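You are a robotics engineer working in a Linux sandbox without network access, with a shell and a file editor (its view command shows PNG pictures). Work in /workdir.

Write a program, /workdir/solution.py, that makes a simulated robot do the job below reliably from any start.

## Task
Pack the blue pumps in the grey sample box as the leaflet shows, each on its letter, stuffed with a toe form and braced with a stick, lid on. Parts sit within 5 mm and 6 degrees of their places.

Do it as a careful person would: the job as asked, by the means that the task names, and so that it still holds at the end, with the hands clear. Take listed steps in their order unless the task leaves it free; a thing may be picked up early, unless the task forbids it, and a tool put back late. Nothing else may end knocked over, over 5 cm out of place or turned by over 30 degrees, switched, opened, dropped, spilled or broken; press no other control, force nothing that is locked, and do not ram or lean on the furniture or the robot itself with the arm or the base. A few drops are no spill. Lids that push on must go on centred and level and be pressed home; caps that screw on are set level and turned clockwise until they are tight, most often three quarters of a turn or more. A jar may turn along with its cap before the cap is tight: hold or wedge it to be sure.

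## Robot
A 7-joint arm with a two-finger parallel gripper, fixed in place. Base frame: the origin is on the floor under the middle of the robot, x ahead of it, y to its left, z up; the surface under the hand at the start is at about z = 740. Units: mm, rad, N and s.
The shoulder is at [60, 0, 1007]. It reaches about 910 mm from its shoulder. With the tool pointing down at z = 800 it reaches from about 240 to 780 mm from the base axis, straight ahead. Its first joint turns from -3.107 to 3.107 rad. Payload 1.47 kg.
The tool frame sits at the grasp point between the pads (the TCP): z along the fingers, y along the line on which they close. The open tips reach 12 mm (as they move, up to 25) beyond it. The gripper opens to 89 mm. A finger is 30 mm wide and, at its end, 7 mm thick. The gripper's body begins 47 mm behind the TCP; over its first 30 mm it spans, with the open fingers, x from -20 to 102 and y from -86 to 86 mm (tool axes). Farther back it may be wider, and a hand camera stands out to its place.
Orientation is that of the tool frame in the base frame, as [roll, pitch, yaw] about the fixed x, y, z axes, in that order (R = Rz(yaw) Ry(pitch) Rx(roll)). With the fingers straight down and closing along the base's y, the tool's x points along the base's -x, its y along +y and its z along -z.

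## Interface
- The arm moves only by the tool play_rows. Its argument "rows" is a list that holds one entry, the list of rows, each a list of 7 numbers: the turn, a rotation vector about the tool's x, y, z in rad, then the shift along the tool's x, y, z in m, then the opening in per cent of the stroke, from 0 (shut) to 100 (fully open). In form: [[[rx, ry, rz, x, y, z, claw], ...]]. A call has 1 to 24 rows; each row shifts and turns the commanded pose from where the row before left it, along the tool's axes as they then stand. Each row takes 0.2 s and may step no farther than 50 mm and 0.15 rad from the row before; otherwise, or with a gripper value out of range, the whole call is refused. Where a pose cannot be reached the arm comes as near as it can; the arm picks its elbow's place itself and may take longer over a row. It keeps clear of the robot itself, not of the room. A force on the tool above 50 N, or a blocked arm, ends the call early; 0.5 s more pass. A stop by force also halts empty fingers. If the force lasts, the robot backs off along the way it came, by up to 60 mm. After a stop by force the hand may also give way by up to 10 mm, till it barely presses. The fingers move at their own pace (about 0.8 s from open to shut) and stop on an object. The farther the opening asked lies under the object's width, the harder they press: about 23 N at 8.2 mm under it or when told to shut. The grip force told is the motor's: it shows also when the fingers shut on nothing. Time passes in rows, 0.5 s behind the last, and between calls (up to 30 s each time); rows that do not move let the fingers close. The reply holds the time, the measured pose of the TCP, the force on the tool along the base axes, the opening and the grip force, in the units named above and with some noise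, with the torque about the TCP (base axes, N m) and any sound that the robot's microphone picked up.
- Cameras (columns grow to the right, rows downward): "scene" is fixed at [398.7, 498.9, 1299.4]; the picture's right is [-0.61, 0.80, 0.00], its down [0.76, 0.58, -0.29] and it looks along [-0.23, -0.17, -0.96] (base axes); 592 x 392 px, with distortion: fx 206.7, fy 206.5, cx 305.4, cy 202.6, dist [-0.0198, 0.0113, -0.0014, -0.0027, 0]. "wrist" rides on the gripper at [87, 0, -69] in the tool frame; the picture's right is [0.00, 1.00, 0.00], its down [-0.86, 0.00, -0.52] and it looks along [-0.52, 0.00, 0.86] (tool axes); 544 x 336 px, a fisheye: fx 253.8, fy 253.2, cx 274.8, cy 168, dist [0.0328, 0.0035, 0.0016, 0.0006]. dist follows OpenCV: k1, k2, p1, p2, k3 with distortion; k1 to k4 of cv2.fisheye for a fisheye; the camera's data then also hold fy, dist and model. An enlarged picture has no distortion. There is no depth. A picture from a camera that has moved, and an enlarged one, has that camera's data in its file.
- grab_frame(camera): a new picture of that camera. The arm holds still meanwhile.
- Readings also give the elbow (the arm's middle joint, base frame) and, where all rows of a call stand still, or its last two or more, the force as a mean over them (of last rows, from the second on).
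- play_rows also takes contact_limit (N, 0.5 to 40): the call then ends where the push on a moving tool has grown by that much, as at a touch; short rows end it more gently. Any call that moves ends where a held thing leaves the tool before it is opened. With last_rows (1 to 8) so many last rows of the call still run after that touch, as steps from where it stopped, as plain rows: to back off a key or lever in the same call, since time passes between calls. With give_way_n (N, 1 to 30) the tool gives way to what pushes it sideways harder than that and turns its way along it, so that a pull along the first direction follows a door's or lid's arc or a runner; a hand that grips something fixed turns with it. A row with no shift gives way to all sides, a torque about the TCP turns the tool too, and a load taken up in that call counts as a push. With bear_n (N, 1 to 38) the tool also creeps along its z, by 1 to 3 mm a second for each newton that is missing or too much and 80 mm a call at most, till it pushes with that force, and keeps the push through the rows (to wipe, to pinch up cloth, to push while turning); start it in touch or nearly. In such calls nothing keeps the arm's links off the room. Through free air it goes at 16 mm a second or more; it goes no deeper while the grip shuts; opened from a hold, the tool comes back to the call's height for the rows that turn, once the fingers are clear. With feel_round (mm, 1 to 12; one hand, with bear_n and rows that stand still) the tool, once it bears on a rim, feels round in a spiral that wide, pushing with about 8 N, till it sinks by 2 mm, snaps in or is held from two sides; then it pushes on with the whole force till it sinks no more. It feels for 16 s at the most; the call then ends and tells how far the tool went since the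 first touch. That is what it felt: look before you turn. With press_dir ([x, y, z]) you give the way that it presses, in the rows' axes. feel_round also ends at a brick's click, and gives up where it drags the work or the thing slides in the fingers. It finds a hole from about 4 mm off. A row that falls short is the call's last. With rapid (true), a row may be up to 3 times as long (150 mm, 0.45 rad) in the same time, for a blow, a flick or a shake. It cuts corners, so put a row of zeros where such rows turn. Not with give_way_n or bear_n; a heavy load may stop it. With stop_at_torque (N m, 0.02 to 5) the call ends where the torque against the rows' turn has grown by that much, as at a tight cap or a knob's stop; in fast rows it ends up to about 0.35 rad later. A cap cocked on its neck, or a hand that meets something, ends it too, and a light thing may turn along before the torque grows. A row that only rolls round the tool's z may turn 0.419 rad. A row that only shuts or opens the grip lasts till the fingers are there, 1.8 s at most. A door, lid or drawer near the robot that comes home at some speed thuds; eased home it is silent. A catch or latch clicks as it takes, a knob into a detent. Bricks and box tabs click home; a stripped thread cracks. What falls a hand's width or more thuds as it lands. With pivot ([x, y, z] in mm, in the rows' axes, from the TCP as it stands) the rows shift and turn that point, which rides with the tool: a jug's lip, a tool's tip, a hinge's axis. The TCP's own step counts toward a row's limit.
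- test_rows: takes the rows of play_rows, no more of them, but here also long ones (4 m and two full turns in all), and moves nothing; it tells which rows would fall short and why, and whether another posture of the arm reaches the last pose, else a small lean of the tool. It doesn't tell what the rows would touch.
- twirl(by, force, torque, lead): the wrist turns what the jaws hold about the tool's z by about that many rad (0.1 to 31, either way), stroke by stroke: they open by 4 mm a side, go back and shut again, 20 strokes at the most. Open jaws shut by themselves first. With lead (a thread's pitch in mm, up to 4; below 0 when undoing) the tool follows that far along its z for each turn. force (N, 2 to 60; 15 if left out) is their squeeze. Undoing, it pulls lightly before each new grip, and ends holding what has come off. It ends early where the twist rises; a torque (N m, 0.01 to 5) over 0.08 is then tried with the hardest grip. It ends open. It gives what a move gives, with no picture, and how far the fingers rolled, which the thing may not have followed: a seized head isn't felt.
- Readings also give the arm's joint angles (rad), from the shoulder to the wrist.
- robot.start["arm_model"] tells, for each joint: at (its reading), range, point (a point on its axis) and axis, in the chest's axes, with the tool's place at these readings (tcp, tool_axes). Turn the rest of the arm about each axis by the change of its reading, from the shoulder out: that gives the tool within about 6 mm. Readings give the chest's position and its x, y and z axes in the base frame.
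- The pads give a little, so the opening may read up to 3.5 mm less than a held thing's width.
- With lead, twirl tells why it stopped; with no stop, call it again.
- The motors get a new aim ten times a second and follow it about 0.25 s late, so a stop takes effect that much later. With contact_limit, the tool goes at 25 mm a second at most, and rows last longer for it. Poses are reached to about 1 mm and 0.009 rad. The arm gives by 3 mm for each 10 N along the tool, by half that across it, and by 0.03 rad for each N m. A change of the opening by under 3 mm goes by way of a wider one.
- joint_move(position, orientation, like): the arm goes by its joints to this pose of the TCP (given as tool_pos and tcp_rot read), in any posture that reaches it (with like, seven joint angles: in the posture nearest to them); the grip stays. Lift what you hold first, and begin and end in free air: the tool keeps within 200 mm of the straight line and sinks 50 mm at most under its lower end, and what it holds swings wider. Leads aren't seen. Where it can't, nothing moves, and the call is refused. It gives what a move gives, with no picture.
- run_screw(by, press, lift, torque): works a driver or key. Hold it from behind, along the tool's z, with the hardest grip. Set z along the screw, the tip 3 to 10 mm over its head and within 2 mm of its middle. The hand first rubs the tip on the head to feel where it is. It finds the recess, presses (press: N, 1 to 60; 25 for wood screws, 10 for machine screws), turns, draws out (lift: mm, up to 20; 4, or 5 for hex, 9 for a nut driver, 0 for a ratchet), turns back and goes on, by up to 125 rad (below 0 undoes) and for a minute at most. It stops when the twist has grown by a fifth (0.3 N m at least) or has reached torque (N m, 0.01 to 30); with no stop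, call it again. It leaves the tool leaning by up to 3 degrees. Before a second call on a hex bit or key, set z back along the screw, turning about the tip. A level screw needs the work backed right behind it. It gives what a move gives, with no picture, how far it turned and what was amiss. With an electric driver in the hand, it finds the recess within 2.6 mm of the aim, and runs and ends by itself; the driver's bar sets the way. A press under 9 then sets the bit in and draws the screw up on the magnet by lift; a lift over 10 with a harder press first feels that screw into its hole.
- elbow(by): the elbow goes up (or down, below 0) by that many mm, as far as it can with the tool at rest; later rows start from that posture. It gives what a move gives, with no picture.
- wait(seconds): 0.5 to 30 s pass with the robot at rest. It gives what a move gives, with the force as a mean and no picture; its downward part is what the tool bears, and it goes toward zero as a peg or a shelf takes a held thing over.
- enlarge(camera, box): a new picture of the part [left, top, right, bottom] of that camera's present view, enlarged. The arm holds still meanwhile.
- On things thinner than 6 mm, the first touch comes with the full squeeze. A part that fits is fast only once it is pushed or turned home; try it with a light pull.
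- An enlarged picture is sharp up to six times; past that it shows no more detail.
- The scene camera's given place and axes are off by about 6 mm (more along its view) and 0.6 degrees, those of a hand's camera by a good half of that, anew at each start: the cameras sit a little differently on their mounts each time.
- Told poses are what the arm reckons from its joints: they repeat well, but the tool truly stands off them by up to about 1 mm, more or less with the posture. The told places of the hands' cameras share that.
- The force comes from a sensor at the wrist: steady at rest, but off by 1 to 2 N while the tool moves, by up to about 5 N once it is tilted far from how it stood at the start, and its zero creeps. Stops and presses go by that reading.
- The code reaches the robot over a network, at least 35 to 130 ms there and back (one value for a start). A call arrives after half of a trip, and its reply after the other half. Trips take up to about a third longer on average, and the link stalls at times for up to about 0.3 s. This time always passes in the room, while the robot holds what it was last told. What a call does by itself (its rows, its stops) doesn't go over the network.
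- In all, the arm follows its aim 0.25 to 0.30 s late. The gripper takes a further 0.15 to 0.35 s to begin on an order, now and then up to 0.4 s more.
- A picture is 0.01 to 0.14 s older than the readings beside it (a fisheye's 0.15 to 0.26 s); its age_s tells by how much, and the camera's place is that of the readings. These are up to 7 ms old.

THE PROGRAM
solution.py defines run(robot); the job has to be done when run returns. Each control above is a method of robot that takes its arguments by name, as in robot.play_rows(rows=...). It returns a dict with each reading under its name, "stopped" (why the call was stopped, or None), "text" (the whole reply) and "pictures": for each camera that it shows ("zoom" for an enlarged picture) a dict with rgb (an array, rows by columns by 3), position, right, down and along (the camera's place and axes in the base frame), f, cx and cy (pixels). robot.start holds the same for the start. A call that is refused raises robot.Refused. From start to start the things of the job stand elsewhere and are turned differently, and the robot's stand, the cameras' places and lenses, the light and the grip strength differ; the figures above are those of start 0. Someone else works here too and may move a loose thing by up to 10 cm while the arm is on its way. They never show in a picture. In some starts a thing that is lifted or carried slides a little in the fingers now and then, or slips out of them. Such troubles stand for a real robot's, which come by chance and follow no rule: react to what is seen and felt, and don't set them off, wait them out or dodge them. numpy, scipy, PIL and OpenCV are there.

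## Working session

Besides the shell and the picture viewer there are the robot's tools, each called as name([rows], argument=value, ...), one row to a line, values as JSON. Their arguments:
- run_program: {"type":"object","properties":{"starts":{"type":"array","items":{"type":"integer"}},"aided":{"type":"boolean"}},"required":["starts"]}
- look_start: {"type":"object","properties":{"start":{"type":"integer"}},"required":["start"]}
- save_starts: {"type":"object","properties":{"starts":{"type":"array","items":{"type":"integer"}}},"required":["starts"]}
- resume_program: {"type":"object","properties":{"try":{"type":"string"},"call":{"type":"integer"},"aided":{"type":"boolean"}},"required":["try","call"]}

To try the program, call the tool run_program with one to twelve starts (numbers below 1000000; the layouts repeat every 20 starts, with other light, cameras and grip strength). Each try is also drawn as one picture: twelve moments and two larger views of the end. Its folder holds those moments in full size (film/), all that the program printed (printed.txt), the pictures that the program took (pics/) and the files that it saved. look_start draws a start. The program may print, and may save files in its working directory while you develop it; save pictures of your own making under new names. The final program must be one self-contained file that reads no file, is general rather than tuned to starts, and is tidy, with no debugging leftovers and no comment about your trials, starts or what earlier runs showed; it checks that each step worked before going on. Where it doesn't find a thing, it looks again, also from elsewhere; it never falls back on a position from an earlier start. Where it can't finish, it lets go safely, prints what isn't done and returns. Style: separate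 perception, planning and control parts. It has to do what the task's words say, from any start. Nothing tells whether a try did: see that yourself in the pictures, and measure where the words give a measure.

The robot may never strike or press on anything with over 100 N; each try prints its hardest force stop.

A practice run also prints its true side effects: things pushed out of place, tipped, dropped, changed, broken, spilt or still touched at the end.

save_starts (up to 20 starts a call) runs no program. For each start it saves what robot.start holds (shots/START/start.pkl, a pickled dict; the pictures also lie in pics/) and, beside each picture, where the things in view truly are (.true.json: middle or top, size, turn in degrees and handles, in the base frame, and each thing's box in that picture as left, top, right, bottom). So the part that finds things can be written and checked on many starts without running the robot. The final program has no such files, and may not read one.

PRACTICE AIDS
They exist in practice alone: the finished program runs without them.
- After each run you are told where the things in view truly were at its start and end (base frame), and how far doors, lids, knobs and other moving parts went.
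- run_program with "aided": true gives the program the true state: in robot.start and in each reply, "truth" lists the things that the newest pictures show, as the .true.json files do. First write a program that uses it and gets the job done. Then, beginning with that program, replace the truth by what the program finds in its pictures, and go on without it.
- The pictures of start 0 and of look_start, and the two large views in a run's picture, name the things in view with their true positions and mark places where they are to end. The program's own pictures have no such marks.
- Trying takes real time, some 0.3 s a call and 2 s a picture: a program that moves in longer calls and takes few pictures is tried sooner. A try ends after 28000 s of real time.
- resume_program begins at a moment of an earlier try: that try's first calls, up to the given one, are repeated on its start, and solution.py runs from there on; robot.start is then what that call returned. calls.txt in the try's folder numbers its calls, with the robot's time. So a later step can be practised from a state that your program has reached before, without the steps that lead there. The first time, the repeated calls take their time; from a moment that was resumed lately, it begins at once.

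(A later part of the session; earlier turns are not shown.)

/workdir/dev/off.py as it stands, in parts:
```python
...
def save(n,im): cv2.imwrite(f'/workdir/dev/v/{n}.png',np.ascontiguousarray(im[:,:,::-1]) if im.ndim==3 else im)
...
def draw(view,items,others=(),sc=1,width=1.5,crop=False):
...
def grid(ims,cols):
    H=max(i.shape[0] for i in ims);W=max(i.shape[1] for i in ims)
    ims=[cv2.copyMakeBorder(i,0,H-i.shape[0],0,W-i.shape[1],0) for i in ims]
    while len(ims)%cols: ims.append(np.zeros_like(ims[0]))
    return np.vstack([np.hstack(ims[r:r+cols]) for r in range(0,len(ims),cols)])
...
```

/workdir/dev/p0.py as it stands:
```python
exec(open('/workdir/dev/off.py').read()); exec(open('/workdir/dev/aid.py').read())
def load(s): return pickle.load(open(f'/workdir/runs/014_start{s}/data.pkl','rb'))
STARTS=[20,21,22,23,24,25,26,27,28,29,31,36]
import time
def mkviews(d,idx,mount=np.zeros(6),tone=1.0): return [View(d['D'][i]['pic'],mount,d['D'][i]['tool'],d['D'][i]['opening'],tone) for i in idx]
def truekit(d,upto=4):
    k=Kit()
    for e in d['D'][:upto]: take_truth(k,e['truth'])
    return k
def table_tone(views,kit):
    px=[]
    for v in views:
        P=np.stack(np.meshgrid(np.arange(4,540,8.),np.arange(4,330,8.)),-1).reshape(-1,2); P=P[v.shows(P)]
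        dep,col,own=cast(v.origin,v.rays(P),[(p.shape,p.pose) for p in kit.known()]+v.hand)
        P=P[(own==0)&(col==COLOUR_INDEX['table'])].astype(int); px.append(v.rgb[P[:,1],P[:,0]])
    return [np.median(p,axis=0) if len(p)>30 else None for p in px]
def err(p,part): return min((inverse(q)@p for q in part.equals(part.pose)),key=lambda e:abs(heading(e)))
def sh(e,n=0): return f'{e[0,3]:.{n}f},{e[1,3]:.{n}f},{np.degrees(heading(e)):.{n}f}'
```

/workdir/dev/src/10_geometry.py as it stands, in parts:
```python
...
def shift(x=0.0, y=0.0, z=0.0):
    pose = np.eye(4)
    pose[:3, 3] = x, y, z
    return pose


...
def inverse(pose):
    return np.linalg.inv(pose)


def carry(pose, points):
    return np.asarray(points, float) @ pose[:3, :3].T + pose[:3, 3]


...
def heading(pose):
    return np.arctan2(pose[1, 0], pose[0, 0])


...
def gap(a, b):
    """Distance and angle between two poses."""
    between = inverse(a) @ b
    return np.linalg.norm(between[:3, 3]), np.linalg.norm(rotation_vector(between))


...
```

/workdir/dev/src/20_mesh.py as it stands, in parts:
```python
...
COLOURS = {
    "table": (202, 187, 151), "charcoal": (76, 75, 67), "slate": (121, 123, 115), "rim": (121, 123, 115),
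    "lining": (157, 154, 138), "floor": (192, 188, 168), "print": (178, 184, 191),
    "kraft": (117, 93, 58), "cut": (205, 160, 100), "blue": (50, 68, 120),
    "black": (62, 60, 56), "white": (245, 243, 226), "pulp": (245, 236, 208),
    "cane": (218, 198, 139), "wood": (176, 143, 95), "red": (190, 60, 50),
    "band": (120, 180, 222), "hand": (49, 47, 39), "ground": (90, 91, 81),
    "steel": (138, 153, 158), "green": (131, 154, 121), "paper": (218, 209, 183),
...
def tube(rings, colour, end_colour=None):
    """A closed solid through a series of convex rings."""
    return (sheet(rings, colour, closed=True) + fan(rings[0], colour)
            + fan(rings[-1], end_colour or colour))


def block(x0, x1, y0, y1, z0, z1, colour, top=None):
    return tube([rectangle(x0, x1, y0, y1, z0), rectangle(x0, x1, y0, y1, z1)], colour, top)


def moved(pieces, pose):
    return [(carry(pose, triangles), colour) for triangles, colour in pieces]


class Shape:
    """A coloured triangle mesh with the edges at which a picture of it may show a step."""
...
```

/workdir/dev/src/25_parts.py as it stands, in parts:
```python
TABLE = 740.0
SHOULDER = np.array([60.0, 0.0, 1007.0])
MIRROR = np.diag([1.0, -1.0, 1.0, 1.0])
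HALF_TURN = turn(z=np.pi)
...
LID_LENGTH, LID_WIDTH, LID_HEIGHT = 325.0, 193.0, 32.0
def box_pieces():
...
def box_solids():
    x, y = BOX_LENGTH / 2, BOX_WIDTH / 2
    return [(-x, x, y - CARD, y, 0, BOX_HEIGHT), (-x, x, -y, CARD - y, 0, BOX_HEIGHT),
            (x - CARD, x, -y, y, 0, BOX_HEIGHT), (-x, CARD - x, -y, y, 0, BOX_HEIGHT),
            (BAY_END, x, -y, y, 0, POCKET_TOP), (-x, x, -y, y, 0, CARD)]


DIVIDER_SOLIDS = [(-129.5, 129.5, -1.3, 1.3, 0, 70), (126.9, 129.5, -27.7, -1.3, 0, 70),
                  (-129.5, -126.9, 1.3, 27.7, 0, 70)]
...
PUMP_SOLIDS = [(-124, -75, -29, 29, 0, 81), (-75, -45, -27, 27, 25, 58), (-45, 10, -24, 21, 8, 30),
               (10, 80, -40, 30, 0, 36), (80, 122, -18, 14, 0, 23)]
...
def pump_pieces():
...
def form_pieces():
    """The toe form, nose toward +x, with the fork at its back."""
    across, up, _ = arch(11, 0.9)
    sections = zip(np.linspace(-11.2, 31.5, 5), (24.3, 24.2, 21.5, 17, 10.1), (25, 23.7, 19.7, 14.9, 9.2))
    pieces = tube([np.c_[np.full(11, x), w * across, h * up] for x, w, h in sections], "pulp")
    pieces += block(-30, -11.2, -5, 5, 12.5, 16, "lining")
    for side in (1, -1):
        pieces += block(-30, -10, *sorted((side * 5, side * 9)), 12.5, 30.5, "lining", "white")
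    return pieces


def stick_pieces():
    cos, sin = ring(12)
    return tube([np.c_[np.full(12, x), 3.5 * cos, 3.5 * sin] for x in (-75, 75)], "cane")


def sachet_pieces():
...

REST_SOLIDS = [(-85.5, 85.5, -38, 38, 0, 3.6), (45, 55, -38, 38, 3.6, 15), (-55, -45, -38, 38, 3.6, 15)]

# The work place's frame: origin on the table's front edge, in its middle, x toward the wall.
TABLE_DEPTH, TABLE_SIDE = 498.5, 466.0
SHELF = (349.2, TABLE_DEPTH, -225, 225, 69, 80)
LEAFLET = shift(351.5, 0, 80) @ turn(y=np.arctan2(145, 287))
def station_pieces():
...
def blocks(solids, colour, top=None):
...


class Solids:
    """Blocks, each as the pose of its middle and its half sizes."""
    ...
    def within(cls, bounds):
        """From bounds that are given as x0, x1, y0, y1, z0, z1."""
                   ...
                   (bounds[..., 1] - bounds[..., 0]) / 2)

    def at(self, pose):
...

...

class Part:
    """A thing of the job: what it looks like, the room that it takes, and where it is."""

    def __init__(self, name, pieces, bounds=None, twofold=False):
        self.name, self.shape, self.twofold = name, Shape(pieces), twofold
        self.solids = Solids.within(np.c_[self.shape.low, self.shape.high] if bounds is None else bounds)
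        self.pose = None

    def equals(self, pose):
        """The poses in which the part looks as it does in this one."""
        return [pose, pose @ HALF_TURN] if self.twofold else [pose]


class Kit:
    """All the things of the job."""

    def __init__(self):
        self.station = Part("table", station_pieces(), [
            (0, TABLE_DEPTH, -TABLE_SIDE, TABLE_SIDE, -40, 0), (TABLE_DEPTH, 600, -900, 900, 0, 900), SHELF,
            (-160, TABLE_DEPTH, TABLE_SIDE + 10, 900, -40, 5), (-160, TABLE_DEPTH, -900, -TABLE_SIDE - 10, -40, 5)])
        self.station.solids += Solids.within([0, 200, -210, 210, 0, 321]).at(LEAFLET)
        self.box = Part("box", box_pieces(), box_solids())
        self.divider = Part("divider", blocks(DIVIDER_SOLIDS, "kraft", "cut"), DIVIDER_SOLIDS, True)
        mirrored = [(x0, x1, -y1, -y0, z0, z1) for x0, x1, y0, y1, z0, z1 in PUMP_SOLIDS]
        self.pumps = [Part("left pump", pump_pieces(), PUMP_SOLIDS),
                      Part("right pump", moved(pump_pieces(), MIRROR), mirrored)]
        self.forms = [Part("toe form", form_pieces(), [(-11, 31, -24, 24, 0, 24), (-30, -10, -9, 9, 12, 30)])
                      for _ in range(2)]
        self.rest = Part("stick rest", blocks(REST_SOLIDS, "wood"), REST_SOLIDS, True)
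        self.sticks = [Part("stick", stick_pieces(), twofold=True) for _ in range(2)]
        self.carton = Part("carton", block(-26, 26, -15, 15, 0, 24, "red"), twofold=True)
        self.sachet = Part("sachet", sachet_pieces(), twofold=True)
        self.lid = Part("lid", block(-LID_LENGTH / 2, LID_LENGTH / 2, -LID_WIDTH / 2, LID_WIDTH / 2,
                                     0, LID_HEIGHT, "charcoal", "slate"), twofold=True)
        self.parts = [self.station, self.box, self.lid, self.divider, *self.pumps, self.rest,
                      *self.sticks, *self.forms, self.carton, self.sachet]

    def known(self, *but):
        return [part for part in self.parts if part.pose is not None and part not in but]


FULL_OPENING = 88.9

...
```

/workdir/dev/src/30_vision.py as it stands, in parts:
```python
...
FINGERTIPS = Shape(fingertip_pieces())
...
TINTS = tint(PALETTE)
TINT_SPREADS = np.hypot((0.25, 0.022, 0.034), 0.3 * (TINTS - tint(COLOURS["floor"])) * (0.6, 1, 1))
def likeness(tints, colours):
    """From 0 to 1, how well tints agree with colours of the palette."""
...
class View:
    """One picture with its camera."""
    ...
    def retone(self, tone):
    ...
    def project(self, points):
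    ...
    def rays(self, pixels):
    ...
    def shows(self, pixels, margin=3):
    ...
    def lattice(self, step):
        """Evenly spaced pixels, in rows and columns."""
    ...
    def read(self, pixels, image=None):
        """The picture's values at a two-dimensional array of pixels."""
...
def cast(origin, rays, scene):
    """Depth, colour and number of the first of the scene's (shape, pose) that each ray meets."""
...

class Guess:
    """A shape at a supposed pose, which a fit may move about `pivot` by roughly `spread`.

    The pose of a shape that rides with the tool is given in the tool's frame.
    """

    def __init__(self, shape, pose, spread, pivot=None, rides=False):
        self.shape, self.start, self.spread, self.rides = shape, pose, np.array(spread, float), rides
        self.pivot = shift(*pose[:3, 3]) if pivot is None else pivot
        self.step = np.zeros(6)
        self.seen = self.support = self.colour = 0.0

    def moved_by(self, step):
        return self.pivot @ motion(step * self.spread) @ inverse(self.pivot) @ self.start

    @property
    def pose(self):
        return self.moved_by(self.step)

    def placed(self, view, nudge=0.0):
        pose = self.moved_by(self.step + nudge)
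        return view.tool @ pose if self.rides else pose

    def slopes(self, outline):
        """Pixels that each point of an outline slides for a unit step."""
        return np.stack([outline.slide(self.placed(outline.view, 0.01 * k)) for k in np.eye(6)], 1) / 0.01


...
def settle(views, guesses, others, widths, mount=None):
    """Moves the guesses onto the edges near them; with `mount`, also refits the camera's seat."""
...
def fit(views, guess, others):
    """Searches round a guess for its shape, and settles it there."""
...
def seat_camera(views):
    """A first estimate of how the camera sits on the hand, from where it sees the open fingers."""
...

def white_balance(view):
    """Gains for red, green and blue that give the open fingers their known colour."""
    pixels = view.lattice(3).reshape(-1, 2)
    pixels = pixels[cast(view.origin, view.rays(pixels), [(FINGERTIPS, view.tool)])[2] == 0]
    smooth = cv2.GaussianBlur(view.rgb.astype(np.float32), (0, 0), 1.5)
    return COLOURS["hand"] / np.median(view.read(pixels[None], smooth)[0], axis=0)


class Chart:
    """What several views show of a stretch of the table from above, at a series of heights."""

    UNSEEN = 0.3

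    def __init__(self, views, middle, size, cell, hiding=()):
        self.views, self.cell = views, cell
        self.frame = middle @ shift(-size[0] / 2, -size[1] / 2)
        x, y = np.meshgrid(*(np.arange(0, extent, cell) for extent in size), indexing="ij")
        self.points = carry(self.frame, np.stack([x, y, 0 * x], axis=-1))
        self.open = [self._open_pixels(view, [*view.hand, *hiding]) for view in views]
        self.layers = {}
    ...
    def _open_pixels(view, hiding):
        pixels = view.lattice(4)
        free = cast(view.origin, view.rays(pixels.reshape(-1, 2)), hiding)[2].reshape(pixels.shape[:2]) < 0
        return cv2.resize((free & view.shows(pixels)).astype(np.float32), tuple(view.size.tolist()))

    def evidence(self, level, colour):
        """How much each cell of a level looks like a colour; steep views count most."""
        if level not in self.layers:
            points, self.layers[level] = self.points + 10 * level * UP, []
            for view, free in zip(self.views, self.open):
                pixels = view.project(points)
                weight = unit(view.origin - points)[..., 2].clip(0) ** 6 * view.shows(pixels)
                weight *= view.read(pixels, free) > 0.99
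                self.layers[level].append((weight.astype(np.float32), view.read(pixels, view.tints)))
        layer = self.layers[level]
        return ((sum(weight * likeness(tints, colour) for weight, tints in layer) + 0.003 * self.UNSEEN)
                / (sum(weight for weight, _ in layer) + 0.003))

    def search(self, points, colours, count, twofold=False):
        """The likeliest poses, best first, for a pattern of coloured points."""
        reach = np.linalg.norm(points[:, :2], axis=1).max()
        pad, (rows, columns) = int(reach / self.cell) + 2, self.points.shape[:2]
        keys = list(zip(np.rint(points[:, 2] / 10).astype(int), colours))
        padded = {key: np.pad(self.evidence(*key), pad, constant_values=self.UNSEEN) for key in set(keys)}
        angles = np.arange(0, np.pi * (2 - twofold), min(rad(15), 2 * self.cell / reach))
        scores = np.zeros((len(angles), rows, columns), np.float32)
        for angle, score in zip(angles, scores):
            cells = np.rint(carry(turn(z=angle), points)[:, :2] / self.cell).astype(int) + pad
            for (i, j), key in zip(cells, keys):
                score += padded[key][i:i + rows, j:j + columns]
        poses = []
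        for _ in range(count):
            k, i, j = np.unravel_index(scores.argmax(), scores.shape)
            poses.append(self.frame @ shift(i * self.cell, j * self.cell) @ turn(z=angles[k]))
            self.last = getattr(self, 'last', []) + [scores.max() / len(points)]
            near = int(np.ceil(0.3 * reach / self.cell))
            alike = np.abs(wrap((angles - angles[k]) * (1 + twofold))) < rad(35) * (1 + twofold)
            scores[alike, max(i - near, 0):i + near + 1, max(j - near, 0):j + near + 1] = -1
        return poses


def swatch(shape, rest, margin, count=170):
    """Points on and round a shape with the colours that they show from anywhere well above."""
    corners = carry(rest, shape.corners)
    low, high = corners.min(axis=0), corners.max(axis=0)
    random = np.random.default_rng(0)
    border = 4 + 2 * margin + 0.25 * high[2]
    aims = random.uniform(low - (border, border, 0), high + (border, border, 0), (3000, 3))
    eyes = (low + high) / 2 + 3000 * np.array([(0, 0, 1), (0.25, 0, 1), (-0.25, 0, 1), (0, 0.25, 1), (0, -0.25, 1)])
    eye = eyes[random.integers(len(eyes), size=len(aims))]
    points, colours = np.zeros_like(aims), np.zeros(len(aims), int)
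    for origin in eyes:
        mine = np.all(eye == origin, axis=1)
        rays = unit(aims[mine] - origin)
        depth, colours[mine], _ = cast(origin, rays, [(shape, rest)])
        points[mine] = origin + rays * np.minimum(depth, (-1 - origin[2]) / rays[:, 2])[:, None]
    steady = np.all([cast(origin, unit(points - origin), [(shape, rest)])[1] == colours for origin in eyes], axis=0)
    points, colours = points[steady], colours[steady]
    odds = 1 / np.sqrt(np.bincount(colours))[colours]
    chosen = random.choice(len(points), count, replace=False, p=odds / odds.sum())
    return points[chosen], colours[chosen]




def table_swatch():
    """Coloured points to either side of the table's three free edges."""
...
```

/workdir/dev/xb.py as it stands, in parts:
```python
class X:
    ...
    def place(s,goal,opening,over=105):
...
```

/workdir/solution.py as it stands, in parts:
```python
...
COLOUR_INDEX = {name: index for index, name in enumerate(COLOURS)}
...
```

```bash
cd /workdir
python3 - <<'EOF'
p='dev/src/25_parts.py'; s=open(p).read()
a=s.index('class Part:'); b=s.index('FULL_OPENING =')
s=s[:a]+'''class Part:
    """A thing of the job: what it looks like, the room that it takes, and where it is."""

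    def __init__(self, name, pieces, bounds=None, twofold=False, rests=(np.eye(4),)):
        self.name, self.shape, self.twofold, self.rests = name, Shape(pieces), twofold, rests
        self.solids = Solids.within(np.c_[self.shape.low, self.shape.high] if bounds is None else bounds)
        self.symmetries = [np.eye(4), HALF_TURN] if twofold else [np.eye(4)]
        self.pose = self.host = self.twin = None

    def nearest(self, pose, other):
        """Of the poses in which the part looks as in `pose`, the one most like `other`."""
        return min((pose @ symmetry for symmetry in self.symmetries), key=lambda p: gap(p, other)[1])


class Kit:
    """All the things of the job; `load` is the one in the hand and `hold` its pose there."""

    def __init__(self):
        x0, x1, y0, y1, z0, z1 = SHELF
        self.station = Part("table", station_pieces(), [
            (0, TABLE_DEPTH, -TABLE_SIDE, TABLE_SIDE, -40, 0), (TABLE_DEPTH - 3, 600, -900, 900, 0, 900),
            (x0 - 3, x1, y0 - 3, y1 + 3, z0 - 3, z1 + 3),
            (-160, TABLE_DEPTH, TABLE_SIDE + 10, 900, -40, 5), (-160, TABLE_DEPTH, -900, -TABLE_SIDE - 10, -40, 5)])
        self.station.solids += Solids.within([-6, 200, -216, 216, 0, 327]).at(LEAFLET)
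        self.box = Part("box", box_pieces(), box_solids())
        self.divider = Part("divider", blocks(DIVIDER_SOLIDS, "kraft", "cut"), DIVIDER_SOLIDS, True)
        mirrored = [(x0, x1, -y1, -y0, z0, z1) for x0, x1, y0, y1, z0, z1 in PUMP_SOLIDS]
        self.pumps = [Part("left pump", pump_pieces(), PUMP_SOLIDS),
                      Part("right pump", moved(pump_pieces(), MIRROR), mirrored)]
        self.forms = [Part("toe form", form_pieces(), [(-11, 31, -24, 24, 0, 24), (-30, -10, -9, 9, 12, 30)])
                      for _ in range(2)]
        self.rest = Part("stick rest", blocks(REST_SOLIDS, "wood"), REST_SOLIDS, True)
        self.sticks = [Part("stick", stick_pieces(), twofold=True, rests=[shift(z=3.5)]) for _ in range(2)]
        self.carton = Part("carton", block(-26, 26, -15, 15, 0, 24, "red"), twofold=True)
        self.sachet = Part("sachet", sachet_pieces(), twofold=True)
        self.lid = Part("lid", block(-LID_LENGTH / 2, LID_LENGTH / 2, -LID_WIDTH / 2, LID_WIDTH / 2,
                                     0, LID_HEIGHT, "charcoal", "slate"), twofold=True)
        for one, other in (self.pumps, self.forms, self.sticks):
            one.twin, other.twin = other, one
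        self.parts = [self.station, self.box, self.lid, self.divider, *self.pumps, self.rest,
                      *self.sticks, *self.forms, self.carton, self.sachet]
        self.load = self.hold = None

    def riders(self, part):
        """The parts that were packed into this one."""
        packed = [other for other in self.parts if other.host is part]
        return packed + [inner for other in packed for inner in self.riders(other)]

    def known(self, *but):
        """The parts whose place is known, but for some and what is packed into those."""
        left_out = [*but, *(rider for part in but if part for rider in self.riders(part))]
        return [part for part in self.parts if part.pose is not None and part not in left_out]

    def move(self, part, pose):
        for rider in self.riders(part):
            rider.pose = pose @ inverse(part.pose) @ rider.pose
        part.pose = pose


'''+s[b:]
s=s.replace('''# The work place's frame''','''NOTCHES = [shift(0, y, 19) for y in (22, -22)]

# The work place's frame''').replace("3.6, 15)]\n\nNOTCHES","3.6, 15)]\nNOTCHES")
open(p,'w').write(s)

p='dev/src/30_vision.py'; s=open(p).read()
s=s.replace('''        layer = self.layers[level]
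        return ((sum(weight * likeness(tints, colour) for weight, tints in layer) + 0.003 * self.UNSEEN)
                / (sum(weight for weight, _ in layer) + 0.003))
''','''        total, weights, table = 0.003 * self.UNSEEN, 0.003, COLOUR_INDEX["table"]
        for weight, tints in self.layers[level]:
            rival = 0 if colour == table else 0.8 * likeness(tints, table)
            total, weights = total + weight * likeness(tints, colour) * (1 - rival), weights + weight
        return total / weights
''').replace("            self.last = getattr(self, 'last', []) + [scores.max() / len(points)]\n","")
s=s.replace('''def swatch(shape, rest, margin, count=170):
    """Points on and round a shape with the colours that they show from anywhere well above."""
    corners = carry(rest, shape.corners)''','''def swatch(scene, margin, count=170):
    """Points on and round some shapes with the colours that they show from anywhere well above."""
    corners = np.concatenate([carry(pose, shape.corners) for shape, pose in scene])''').replace("[(shape, rest)]","scene")
s=s.replace('''    def placed(self, view''','''    @property
    def merit(self):
        """The share of the outline that lies on edges, less if little shows or its colours are wrong."""
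        return self.support * self.seen / (self.seen + 8) * min(1, self.colour / 0.25)

    def placed(self, view''')
s=s.replace("\n\n\n\nclass Guess","\n\n\nclass Guess")
open(p,'w').write(s)
EOF
cat > dev/src/40_eye.py <<'EOF'
# ======================================================================================
# Perception: where the things are
# ======================================================================================

CONVINCING = 0.33


def lying(shape, spread):
    """The spread of a guess that may slide and turn on what it lies on."""
    return spread, spread, 0, 0, 0, min(0.15, 1.3 * spread / shape.radius)


class Eye:
    """Keeps the poses of the kit's things up to date from wrist-camera pictures."""

    def __init__(self, kit):
        self.kit, self.mount, self.tone = kit, None, 1.0

    def view(self, picture, tool, opening):
        """A picture made ready for use. The first one has to show the open fingers."""
        if self.mount is None:
            first = View(picture, np.zeros(6), tool, opening, 150 / np.median(picture["rgb"]))
            self.mount = seat_camera([first])
            self.tone = white_balance(first)
        return View(picture, self.mount, tool, opening, self.tone)

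    def scene(self, *but):
        return [(part.shape, part.pose) for part in self.kit.known(*but)]

    def find_table(self, views):
        station = self.kit.station
        spots = Chart(views, shift(*SHOULDER[:2], TABLE), (1600, 1600), 14).search(*table_swatch(), 3)
        best = max((fit(views, Guess(station.shape, spot, lying(station.shape, 15)), []) for spot in spots),
                   key=lambda guess: guess.merit)
        if best.merit > CONVINCING:
            station.pose = best.pose
        return best.merit > CONVINCING

    def calibrate(self, views):
        """Refits the camera's seat together with all that the views show with open fingers."""
        parts = self.kit.known()
        guesses = [Guess(part.shape, part.pose, lying(part.shape, 5)) for part in parts]
        fingers = Guess(FINGERTIPS, np.eye(4), np.zeros(6), rides=True)
        self.mount = settle(views, [*guesses, fingers], [], (4, 2.5, 1.5, 1, 1), self.mount)
        for part, guess in zip(parts, guesses):
            part.pose = guess.pose

    def _fits(self, part, views, starts):
        """The part fitted from several starting poses, each time with what is packed into it."""
        others, cargo = self.scene(part), self._cargo(part)
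        return [fit(views, Guess(part.shape, start, lying(part.shape, 6)),
                    others + [(shape, start @ pose) for shape, pose in cargo]) for start in starts]

    def _cargo(self, part):
        return [(rider.shape, inverse(part.pose) @ rider.pose) for rider in self.kit.riders(part)]

    def _likely_places(self, part, views, nearby):
        kit = self.kit
        cell = np.clip(part.shape.radius / 22, 3, 7)
        middle, size = kit.station.pose @ shift(TABLE_DEPTH / 2), (TABLE_DEPTH + 20, 2 * TABLE_SIDE + 20)
        if nearby:
            middle, size = shift(*part.pose[:2, 3], TABLE), np.full(2, 240 + 2 * part.shape.radius)
        chart = Chart(views, middle, size, cell, [(kit.load.shape, kit.load.pose)] if kit.load else [])
        places = []
        for rest in part.rests:
            pattern = swatch([(part.shape, rest), *self._cargo(part)], cell)
            places += [spot @ rest for spot in chart.search(*pattern, 4, part.twofold)]
        if part in kit.sticks and kit.rest.pose is not None:
            places += [kit.rest.pose @ notch for notch in NOTCHES]
        return places

    def locate(self, part, views, nearby=False):
        """Searches the table, or the part's surroundings, for it; tells whether it was found."""
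        last = [] if part.pose is None else [part.pose]
        guesses = self._fits(part, views, last + self._likely_places(part, views, nearby))
        merits = [guess.merit + 0.04 * (k < len(last)) for k, guess in enumerate(guesses)]
        for k, guess in enumerate(guesses):
            if part.twin and part.twin.pose is not None and gap(guess.pose, part.twin.pose)[0] < 20:
                merits[k] = 0
        best = guesses[int(np.argmax(merits))]
        if max(merits) > CONVINCING:
            self.kit.move(part, part.nearest(best.pose, part.pose) if last else best.pose)
        return max(merits) > CONVINCING

    def tell_pumps_apart(self, views):
        """Swaps the places of the two pumps if their outlines fit better that way."""
        left, right = self.kit.pumps
        others = self.scene(left, right)
        (left_here, left_there), (right_there, right_here) = (
            [fit(views, Guess(pump.shape, place.pose, lying(pump.shape, 6)), others) for place in (left, right)]
            for pump in (left, right))
        if left_there.merit + right_there.merit > left_here.merit + right_here.merit:
            left.pose, right.pose = left_there.pose, right_there.pose

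    def track(self, part, views, spread=None):
        """Refits a part near where it was; tells whether it is there."""
        spread = lying(part.shape, 3) if spread is None else spread
        guess = fit(views, Guess(part.shape, part.pose, spread), self.scene(part) + [
            (rider.shape, rider.pose) for rider in self.kit.riders(part)])
        if guess.merit > CONVINCING:
            self.kit.move(part, guess.pose)
        return guess.merit > CONVINCING

    def missed(self, view, parts):
        """Those of the parts that the view should show well, and does not."""
        gone = []
        for part in parts:
            guess = Guess(part.shape, part.pose, lying(part.shape, 2))
            settle([view], [guess], [item for item in self.scene() if item[1] is not part.pose], (2.5,))
            if guess.seen > 45 and guess.support < 0.25:
                gone.append(part)
        return gone

    def refit_load(self, view):
        """Finds how the load sits in the fingers now; tells whether it is seen there."""
        kit = self.kit
        for spread in ((3, 0.6, 3, 0.03, 0.07, 0.03), (7, 1, 7, 0.06, 0.25, 0.06)):
            guess = fit([view], Guess(kit.load.shape, kit.hold, spread, shift(z=12), rides=True), self.scene(kit.load))
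            if guess.merit > CONVINCING:
                kit.hold = guess.pose
                kit.move(kit.load, view.tool @ kit.hold)
                return True
        return False


EOF
cat >> dev/p0.py <<'EOF'
def err(p,part): return min((inverse(part.pose@q)@p for q in part.symmetries),key=lambda e:abs(heading(e)))
EOF
cat > /tmp/a.py <<'EOF'
exec(open('/workdir/dev/p0.py').read())
np.set_printoptions(precision=0)
for s in STARTS:
    d=load(s); k=truekit(d); t=time.time(); K=Kit(); E=Eye(K)
    V=[E.view(e['pic'],e['tool'],e['opening']) for e in d['D'][:6]]
    E.find_table(V[:1]); miss=[p.name for p in K.parts[1:] if not E.locate(p,V[:4])]
    b=K.pumps[0].pose; E.tell_pumps_apart(V[:4]); t1=time.time()-t; sw=b is not K.pumps[0].pose
    E.calibrate(V)
    o=[sh(min((err(p.pose,q) for q in k.parts if q.name==p.name),key=lambda e:np.hypot(*e[:2,3]))) for p in K.known()]
    print(s,miss,sw,*o,f'{t1:.1f} {time.time()-t:.1f}')
EOF
python3 /tmp/a.py 2>&1 | sed 's/np.float64//g;s/-0/0/g'
```

```text
20 ['toe form'] False 2,0,0 0,1,0 0,1,0 0,-1,0 0,1,0 -1,1,1 0,0,0 0,0,-1 -1,0,0 -1,0,0 -1,0,0 0,-1,1 9.0 11.6
21 ['toe form'] False 1,0,0 -1,0,0 1,1,0 0,-1,0 -1,1,0 -1,0,0 0,-1,0 1,0,0 1,-1,0 -2,0,0 -1,0,0 0,-2,0 9.0 11.6
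22 ['toe form', 'toe form'] False 0,1,0 -1,0,0 1,0,0 0,0,0 -1,0,0 -1,-1,0 1,3,0 1,0,0 1,0,0 1,1,1 0,2,0 8.4 10.6
23 ['toe form'] False 2,2,0 -1,1,0 0,-1,0 1,0,0 -1,1,0 -1,0,1 1,0,0 1,-1,0 2,-2,0 -1,1,0 1,-1,-1 1,1,0 8.2 10.6
24 ['toe form', 'toe form'] False 1,0,0 0,0,0 0,0,0 0,1,0 0,0,1 1,-1,0 0,0,0 0,0,0 0,-1,0 0,-1,1 0,0,0 8.4 10.5
25 [] False 1,-1,0 0,-1,0 1,0,0 1,2,0 0,-1,0 0,-1,0 1,2,0 1,0,0 1,0,0 -1,-1,1 -2,-1,0 0,1,0 1,-1,1 8.5 10.7
26 [] False 0,1,0 0,0,0 0,1,-1 0,1,0 0,-1,0 -1,-2,0 -1,2,-1 0,0,0 -1,1,0 -1,0,1 0,-1,-1 -1,0,0 -1,1,1 8.6 11.0
27 ['toe form'] False 1,-3,0 1,0,0 0,2,-1 -19,0,0 1,0,0 1,0,0 -1,1,0 -2,1,0 -2,1,0 1,0,-1 -2,1,-1 0,-2,1 9.0 11.5
28 [] False 2,-1,0 0,0,0 0,1,0 0,-1,1 -1,1,0 -1,0,0 0,0,0 0,0,0 0,0,1 -1,0,-1 -1,1,3 -1,1,1 1,1,0 8.9 11.6
29 ['toe form'] False 0,-1,0 1,0,0 -1,-2,1 -1,0,0 0,0,0 1,-1,0 -1,1,0 0,0,0 0,0,0 0,-1,0 -2,0,-1 0,0,0 8.5 10.8
31 ['divider', 'toe form'] False 0,1,0 0,0,0 0,0,0 -1,0,0 0,-1,1 0,0,0 0,0,0 0,0,1 0,0,-1 0,0,0 0,0,0 8.1 10.1
36 ['divider', 'toe form', 'toe form'] False 1,0,0 -1,1,0 1,1,0 -1,0,0 -1,0,0 1,1,0 0,0,0 1,0,0 0,0,-2 0,-1,0 8.5 10.6
```

```bash
cd /workdir; cat > /tmp/a.py <<'EOF'
exec(open('/workdir/dev/p0.py').read())
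np.set_printoptions(precision=0); ims=[]
for s,names in ((22,['toe form']),(24,['toe form']),(27,['divider']),(31,['divider']),(36,['divider','toe form'])):
    d=load(s); k=truekit(d); E=Eye(k)
    V=[E.view(e['pic'],e['tool'],e['opening']) for e in d['D'][:4]]
    for n in names:
        p=[q for q in k.parts if q.name==n][0]
        st=E._likely_places(p,V,False); G=E._fits(p,V,[p.pose]+st)
        print(s,n,' | '.join(f'{sh(err(g.start,p))}>{sh(err(g.pose,p))} s{g.support:.2f} c{g.colour:.2f} n{g.seen:.0f}' for g in G))
        ims+=[draw(v,[(p.shape,G[0].pose)],E.scene(p)+v.hand,sc=3,crop=300) for v in V]
save('a',grid(ims,4))
EOF
python3 /tmp/a.py 2>&1 | sed 's/np.float64//g;s/-0,/0,/g'
```

```text
22 toe form 0,0,-0>-1,-1,1 s0.57 c0.50 n132 | 179,18,79>172,24,71 s0.16 c0.26 n112 | 182,18,11>185,17,23 s0.21 c0.17 n100 | 180,15,-89>183,22,-102 s0.06 c0.13 n73 | 179,18,-31>172,17,-25 s0.23 c0.18 n102
24 toe form 0,0,0>-1,2,0 s0.50 c0.31 n167 | 179,36,35>186,39,37 s0.26 c0.22 n108 | 182,39,100>175,50,98 s0.17 c0.18 n117 | 179,36,-81>189,46,-87 s0.12 c0.17 n94 | 177,33,-117>176,19,-92 s0.20 c0.20 n118
27 divider 0,0,0>0,0,1 s0.69 c0.90 n272 | -13,6,-7>0,0,0 s0.68 c0.90 n273 | -350,-149,-15>-342,-143,-11 s0.07 c0.07 n501 | -74,17,-7>-73,-1,0 s0.34 c0.51 n313 | -232,-56,38>-243,-62,40 s0.08 c0.21 n474
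31 divider 0,0,0>-2,0,-0 s0.60 c0.95 n396 | -305,-264,1>-314,-260,4 s0.05 c0.06 n406 | -384,-218,-80>-380,-222,-80 s0.09 c0.10 n340 | -317,-245,-35>-300,-239,-37 s0.06 c0.07 n281 | 3,-7,1>1,0,-0 s0.59 c0.95 n393
36 divider 0,0,0>1,0,-0 s0.58 c0.84 n368 | -318,-208,-10>-323,-198,-8 s0.07 c0.06 n416 | -362,-282,59>-354,-285,57 s0.06 c0.19 n399 | -379,-188,-14>-381,-187,-9 s0.05 c0.04 n385 | -237,-228,-18>-228,-220,-19 s0.05 c0.09 n461
36 toe form 0,0,-0>-1,-1,-1 s0.50 c0.42 n169 | 150,-50,73>145,-37,67 s0.17 c0.23 n138 | 150,-50,-27>150,-51,-47 s0.23 c0.20 n114 | 149,-52,36>154,-55,34 s0.26 c0.20 n116 | 152,-56,-111>137,-69,-94 s0.18 c0.18 n115
```

View /workdir/dev/v/a.png

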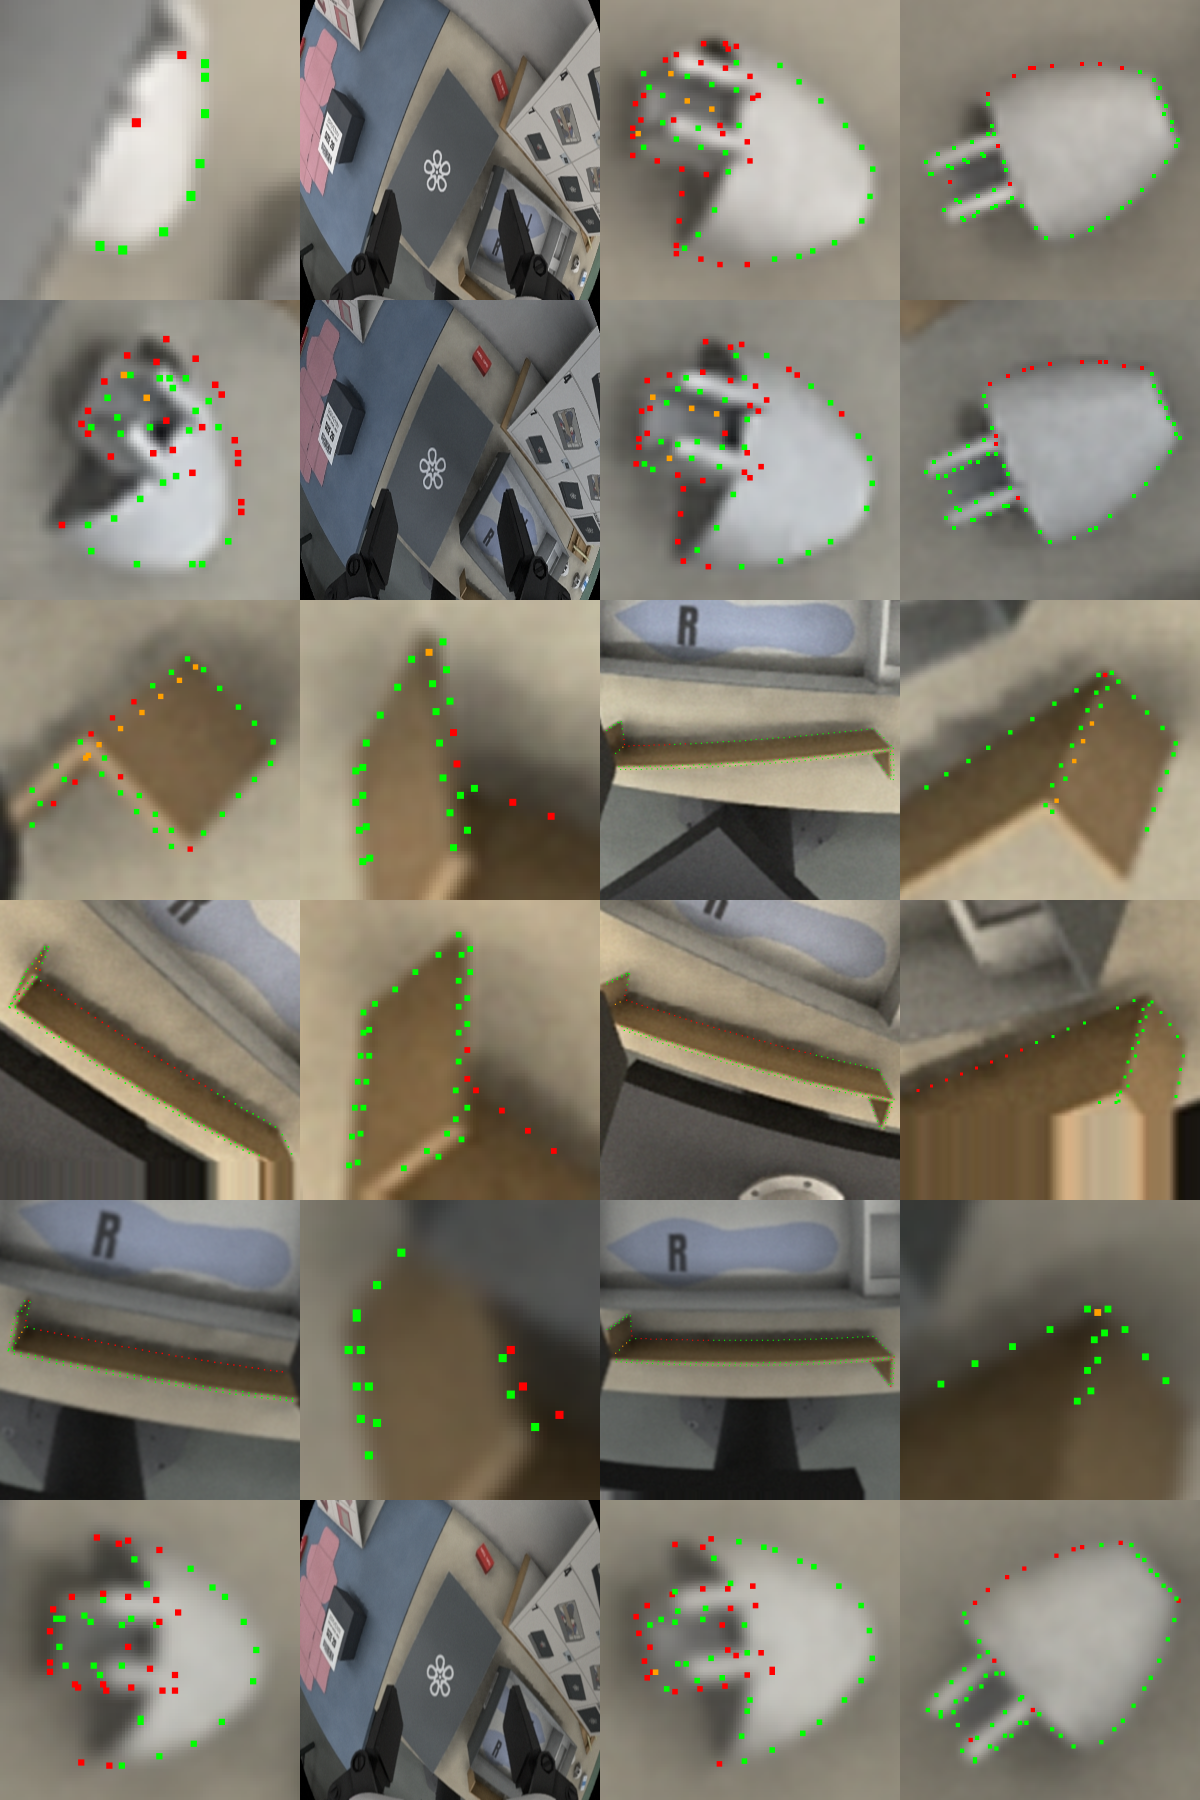

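```bash
cd /workdir; python3 - <<'EOF'
p='dev/src/30_vision.py'; s=open(p).read()
s=s.replace("3000 * np.array([(0, 0, 1), (0.25, 0, 1), (-0.25, 0, 1), (0, 0.25, 1), (0, -0.25, 1)])","3000 * np.array([(x, y, 1) for x in (-0.2, 0.2) for y in (-0.2, 0.2)])")
s=s.replace('''        pixels = view.lattice(4)
        free = cast(view.origin, view.rays(pixels.reshape(-1, 2)), hiding)[2].reshape(pixels.shape[:2]) < 0
''','''        """Where the view shows a surface that things may lie on, rather than a known thing."""
        pixels = view.lattice(4)
        colours = cast(view.origin, view.rays(pixels.reshape(-1, 2)), hiding)[1].reshape(pixels.shape[:2])
        free = np.isin(colours, [COLOUR_INDEX[c] for c in ("table", "ground", "steel", "green", "floor", "print")])
''')
open(p,'w').write(s)
p='dev/src/40_eye.py'; s=open(p).read()
s=s.replace("[(kit.load.shape, kit.load.pose)] if kit.load else [])","self.scene(part))")
open(p,'w').write(s)
p='dev/src/25_parts.py'; s=open(p).read()
s=s.replace('''    pieces = tube([np.c_[np.full(11, x), w * across, h * up] for x, w, h in sections], "pulp")
    pieces += block(-30, -11.2, -5, 5, 12.5, 16, "lining")
    for side in (1, -1):
        pieces += block(-30, -10, *sorted((side * 5, side * 9)), 12.5, 30.5, "lining", "white")''','''    rings = [np.c_[np.full(11, x), w * across, h * up] for x, w, h in sections]
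    pieces = tube(rings[::-1], "pulp", "shade") + block(-30, -11.2, -5, 5, 12.5, 16, "shade", "lining")
    for side in (1, -1):
        pieces += block(-30, -10, *sorted((side * 5, side * 9)), 12.5, 30.5, "shade", "pulp")''')
s=s.replace("*self.sticks, *self.forms, self.carton, self.sachet]","*self.sticks, self.carton, self.sachet, *self.forms]")
open(p,'w').write(s)
p='dev/src/20_mesh.py'; s=open(p).read()
s=s.replace('"pulp": (245, 236, 208),','"pulp": (245, 237, 211), "shade": (140, 135, 117),')
open(p,'w').write(s)
EOF
cat > dev/t_find.py <<'EOF'
exec(open('/workdir/dev/p0.py').read())
np.set_printoptions(precision=0)
for s in STARTS:
    d=load(s); k=truekit(d); t=time.time(); K=Kit(); E=Eye(K)
    V=[E.view(e['pic'],e['tool'],e['opening']) for e in d['D'][:6]]
    E.find_table(V[:1]); miss=[p.name for p in K.parts[1:] if not E.locate(p,V[:4])]
    b=K.pumps[0].pose; E.tell_pumps_apart(V[:4]); t1=time.time()-t; sw=b is not K.pumps[0].pose
    E.calibrate(V)
    e=[(p.name,min((err(p.pose,q) for q in k.parts if q.name==p.name),key=lambda e:np.hypot(*e[:2,3]))) for p in K.known()]
    print(s,miss,sw,[(n,sh(x)) for n,x in e if np.hypot(*x[:2,3])>3.5 or abs(heading(x))>.04],f'{t1:.1f} {time.time()-t:.1f}')
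EOF
python3 dev/t_find.py 2>&1 | sed 's/np.float64//g;s/-0/0/g'
```

```text
20 ['toe form'] False [] 9.4 12.0
21 ['toe form'] False [] 9.5 12.0
22 ['toe form', 'toe form'] False [] 8.7 10.9
23 [] False [] 9.1 11.7
24 ['toe form', 'toe form'] False [] 8.7 10.9
25 [] False [] 9.2 11.9
26 ['toe form'] False [] 9.3 11.7
27 ['toe form'] False [] 9.8 12.1
28 [] False [] 9.4 12.0
29 ['toe form', 'toe form'] False [] 8.3 10.3
31 [] False [] 8.3 10.7
36 ['toe form', 'toe form'] False [] 8.7 11.0
```

```bash
cd /workdir; cat > /tmp/a.py <<'EOF'
exec(open('/workdir/dev/p0.py').read())
np.set_printoptions(precision=2); ims=[]
for s in (22,24,29,36):
    d=load(s); k=truekit(d); E=Eye(k)
    V=[E.view(e['pic'],e['tool'],e['opening']) for e in d['D'][:4]]
    p=k.forms[0]; st=E._likely_places(p,V,False); G=E._fits(p,V,[p.pose]+st)
    print(s,E.tone,' | '.join(f'{sh(err(g.start,p))}>{sh(err(g.pose,p))} s{g.support:.2f} c{g.colour:.2f} n{g.seen:.0f}' for g in G))
    px=V[3].project(carry(p.pose,[[(10,0,20),(10,18,8),(10,-18,8),(10,45,0),(10,-45,0)]])); print((V[3].read(px,V[3].tints)[0]).round(2).tolist())
    C=Chart(V,k.station.pose@shift(250),(520,950),3,E.scene(*k.forms))
    ims.append(np.hstack([C.evidence(2,COLOUR_INDEX['pulp']),C.evidence(0,COLOUR_INDEX['table'])]))
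print(TINTS[[COLOUR_INDEX['pulp'],0]],TINT_SPREADS[[COLOUR_INDEX['pulp'],0]]); P,c=swatch([(p.shape,np.eye(4))],3); print(np.bincount(c))
save('a',cv2.resize((np.vstack(ims)*255).astype(np.uint8),None,fx=1.5,fy=1.5))
EOF
python3 /tmp/a.py 2>&1 | sed 's/np.float64//g;s/-0,/0,/g'
```

```text
22 [1.17 1.15 0.98] 0,0,-0>-1,-1,0 s0.66 c0.43 n133 | 182,18,102>170,31,107 s0.14 c0.21 n119 | 178,24,-57>173,15,-60 s0.19 c0.17 n108 | 179,21,-102>184,21,-103 s0.08 c0.14 n74 | 89,11,5>85,11,-1 s0.60 c0.48 n129
[[5.389999866485596, 0.03999999910593033, -0.1899999976158142], [5.059999942779541, 0.05999999865889549, -0.23000000417232513], [5.269999980926514, 0.03999999910593033, -0.1899999976158142], [5.119999885559082, 0.07000000029802322, -0.27000001072883606], [5.03000020980835, 0.07000000029802322, -0.27000001072883606]]
24 [1.53 1.43 1.17] 0,0,0>-2,2,-0 s0.64 c0.26 n169 | 118,12,20>119,13,-1 s0.64 c0.28 n96 | 118,12,-170>117,7,-170 s0.12 c0.17 n93 | 118,15,-58>114,6,-66 s0.21 c0.17 n88 | 182,39,-81>178,45,-80 s0.18 c0.16 n91
[[5.53000020980835, 0.05000000074505806, -0.20000000298023224], [5.309999942779541, 0.05999999865889549, -0.2199999988079071], [5.320000171661377, 0.05999999865889549, -0.2199999988079071], [5.139999866485596, 0.07999999821186066, -0.2800000011920929], [5.0, 0.07999999821186066, -0.27000001072883606]]
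29 [1.58 1.47 1.33] 0,0,-0>-3,-2,-1 s0.64 c0.37 n186 | -546,69,4>-554,62,15 s0.05 c0.01 n86 | -550,72,-175>-542,65,175 s0.11 c0.01 n70 | -553,71,-63>-558,66,-61 s0.08 c0.01 n58 | -549,69,146>-548,59,147 s0.17 c0.01 n108
[[5.78000020980835, 0.05999999865889549, -0.18000000715255737], [5.519999980926514, 0.07000000029802322, -0.2199999988079071], [5.639999866485596, 0.05999999865889549, -0.1899999976158142], [5.5, 0.09000000357627869, -0.2800000011920929], [5.239999771118164, 0.07999999821186066, -0.27000001072883606]]
36 [1.42 1.37 1.19] 0,0,-0>-1,-1,-2 s0.64 c0.38 n174 | 80,-28,-6>81,-28,-10 s0.73 c0.44 n111 | 81,-25,164>77,-33,169 s0.11 c0.23 n99 | 155,-54,72>138,-57,74 s0.10 c0.17 n121 | 81,-25,-73>76,-33,-78 s0.23 c0.27 n96
[[5.510000228881836, 0.03999999910593033, -0.20000000298023224], [5.210000038146973, 0.05999999865889549, -0.23000000417232513], [5.389999866485596, 0.03999999910593033, -0.1899999976158142], [5.269999980926514, 0.07000000029802322, -0.27000001072883606], [5.179999828338623, 0.05999999865889549, -0.27000001072883606]]
[[ 5.5   0.03 -0.12]
 [ 5.27  0.07 -0.23]] [[0.25 0.02 0.03]
 [0.25 0.03 0.05]]
[99  0  0  0  7  0  0  0  0  0  0  0 64]
```

View /workdir/dev/v/a.png

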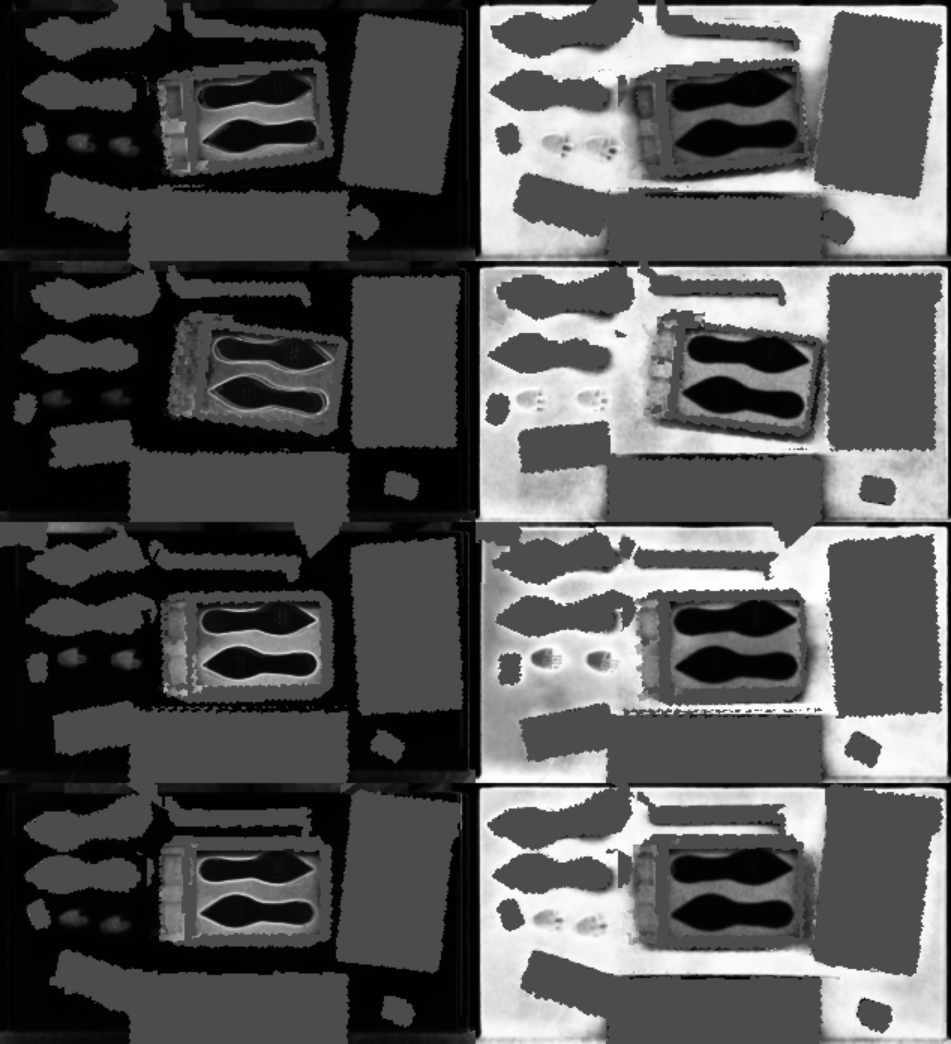

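```bash
cd /workdir; python3 - <<'EOF'
p='dev/src/30_vision.py'; s=open(p).read()
a=s.index('def white_balance'); b=s.index('class Chart')
s=s[:a]+'''def white_balance(views, scene, colour):
    """Gains for red, green and blue that give what has a known colour in the scene that colour."""
    samples = []
    for view in views:
        pixels = view.lattice(4).reshape(-1, 2)
        _, colours, owners = cast(view.origin, view.rays(pixels), scene + view.hand * (colour != "hand"))
        pixels = pixels[(colours == COLOUR_INDEX[colour]) & (owners == 0) & view.shows(pixels)]
        if len(pixels):
            samples.append(view.read(pixels[None], cv2.GaussianBlur(view.rgb.astype(np.float32), (0, 0), 1.5))[0])
    return COLOURS[colour] / np.median(np.concatenate(samples), axis=0)


'''+s[b:]
s=s.replace("UNSEEN = 0.3","UNSEEN = 0.15")
open(p,'w').write(s)
p='dev/src/40_eye.py'; s=open(p).read()
s=s.replace("white_balance(first)",'white_balance([first], [(FINGERTIPS, tool)], "hand")')
s=s.replace('''    def calibrate(self''','''    def balance(self, views):
        self.tone = white_balance(views, self.scene(), "table")
        for view in views:
            view.retone(self.tone)

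    def calibrate(self''')
open(p,'w').write(s)
p='dev/src/20_mesh.py'; s=open(p).read()
s=s.replace('"pulp": (245, 237, 211)','"pulp": (255, 244, 213)').replace('"hand": (49, 47, 39)','"hand": (49, 47, 41)')
open(p,'w').write(s)
p='dev/t_find.py'; s=open(p).read()
s=s.replace("miss=[p.name for p in K.parts[1:] if not E.locate(p,V[:4])]","[E.locate(p,V[:4]) for p in K.parts[1:3]]; E.balance(V); miss=[p.name for p in K.parts[3:] if not E.locate(p,V[:4])]")
open(p,'w').write(s)
EOF
python3 dev/t_find.py 2>&1 | sed 's/np.float64//g;s/-0/0/g'
```

```text
20 [] False [] 8.9 11.3
21 [] False [] 8.9 11.2
22 [] False [] 7.9 10.2
23 [] False [] 8.0 10.1
24 [] False [] 8.2 10.7
25 [] False [] 9.5 12.0
26 [] False [] 8.9 11.4
27 [] False [] 9.0 11.5
28 [] False [] 9.4 11.8
29 [] False [] 9.1 11.6
31 [] False [] 8.6 11.1
36 [] False [('toe form', '-2,0,-3')] 9.4 12.0
```

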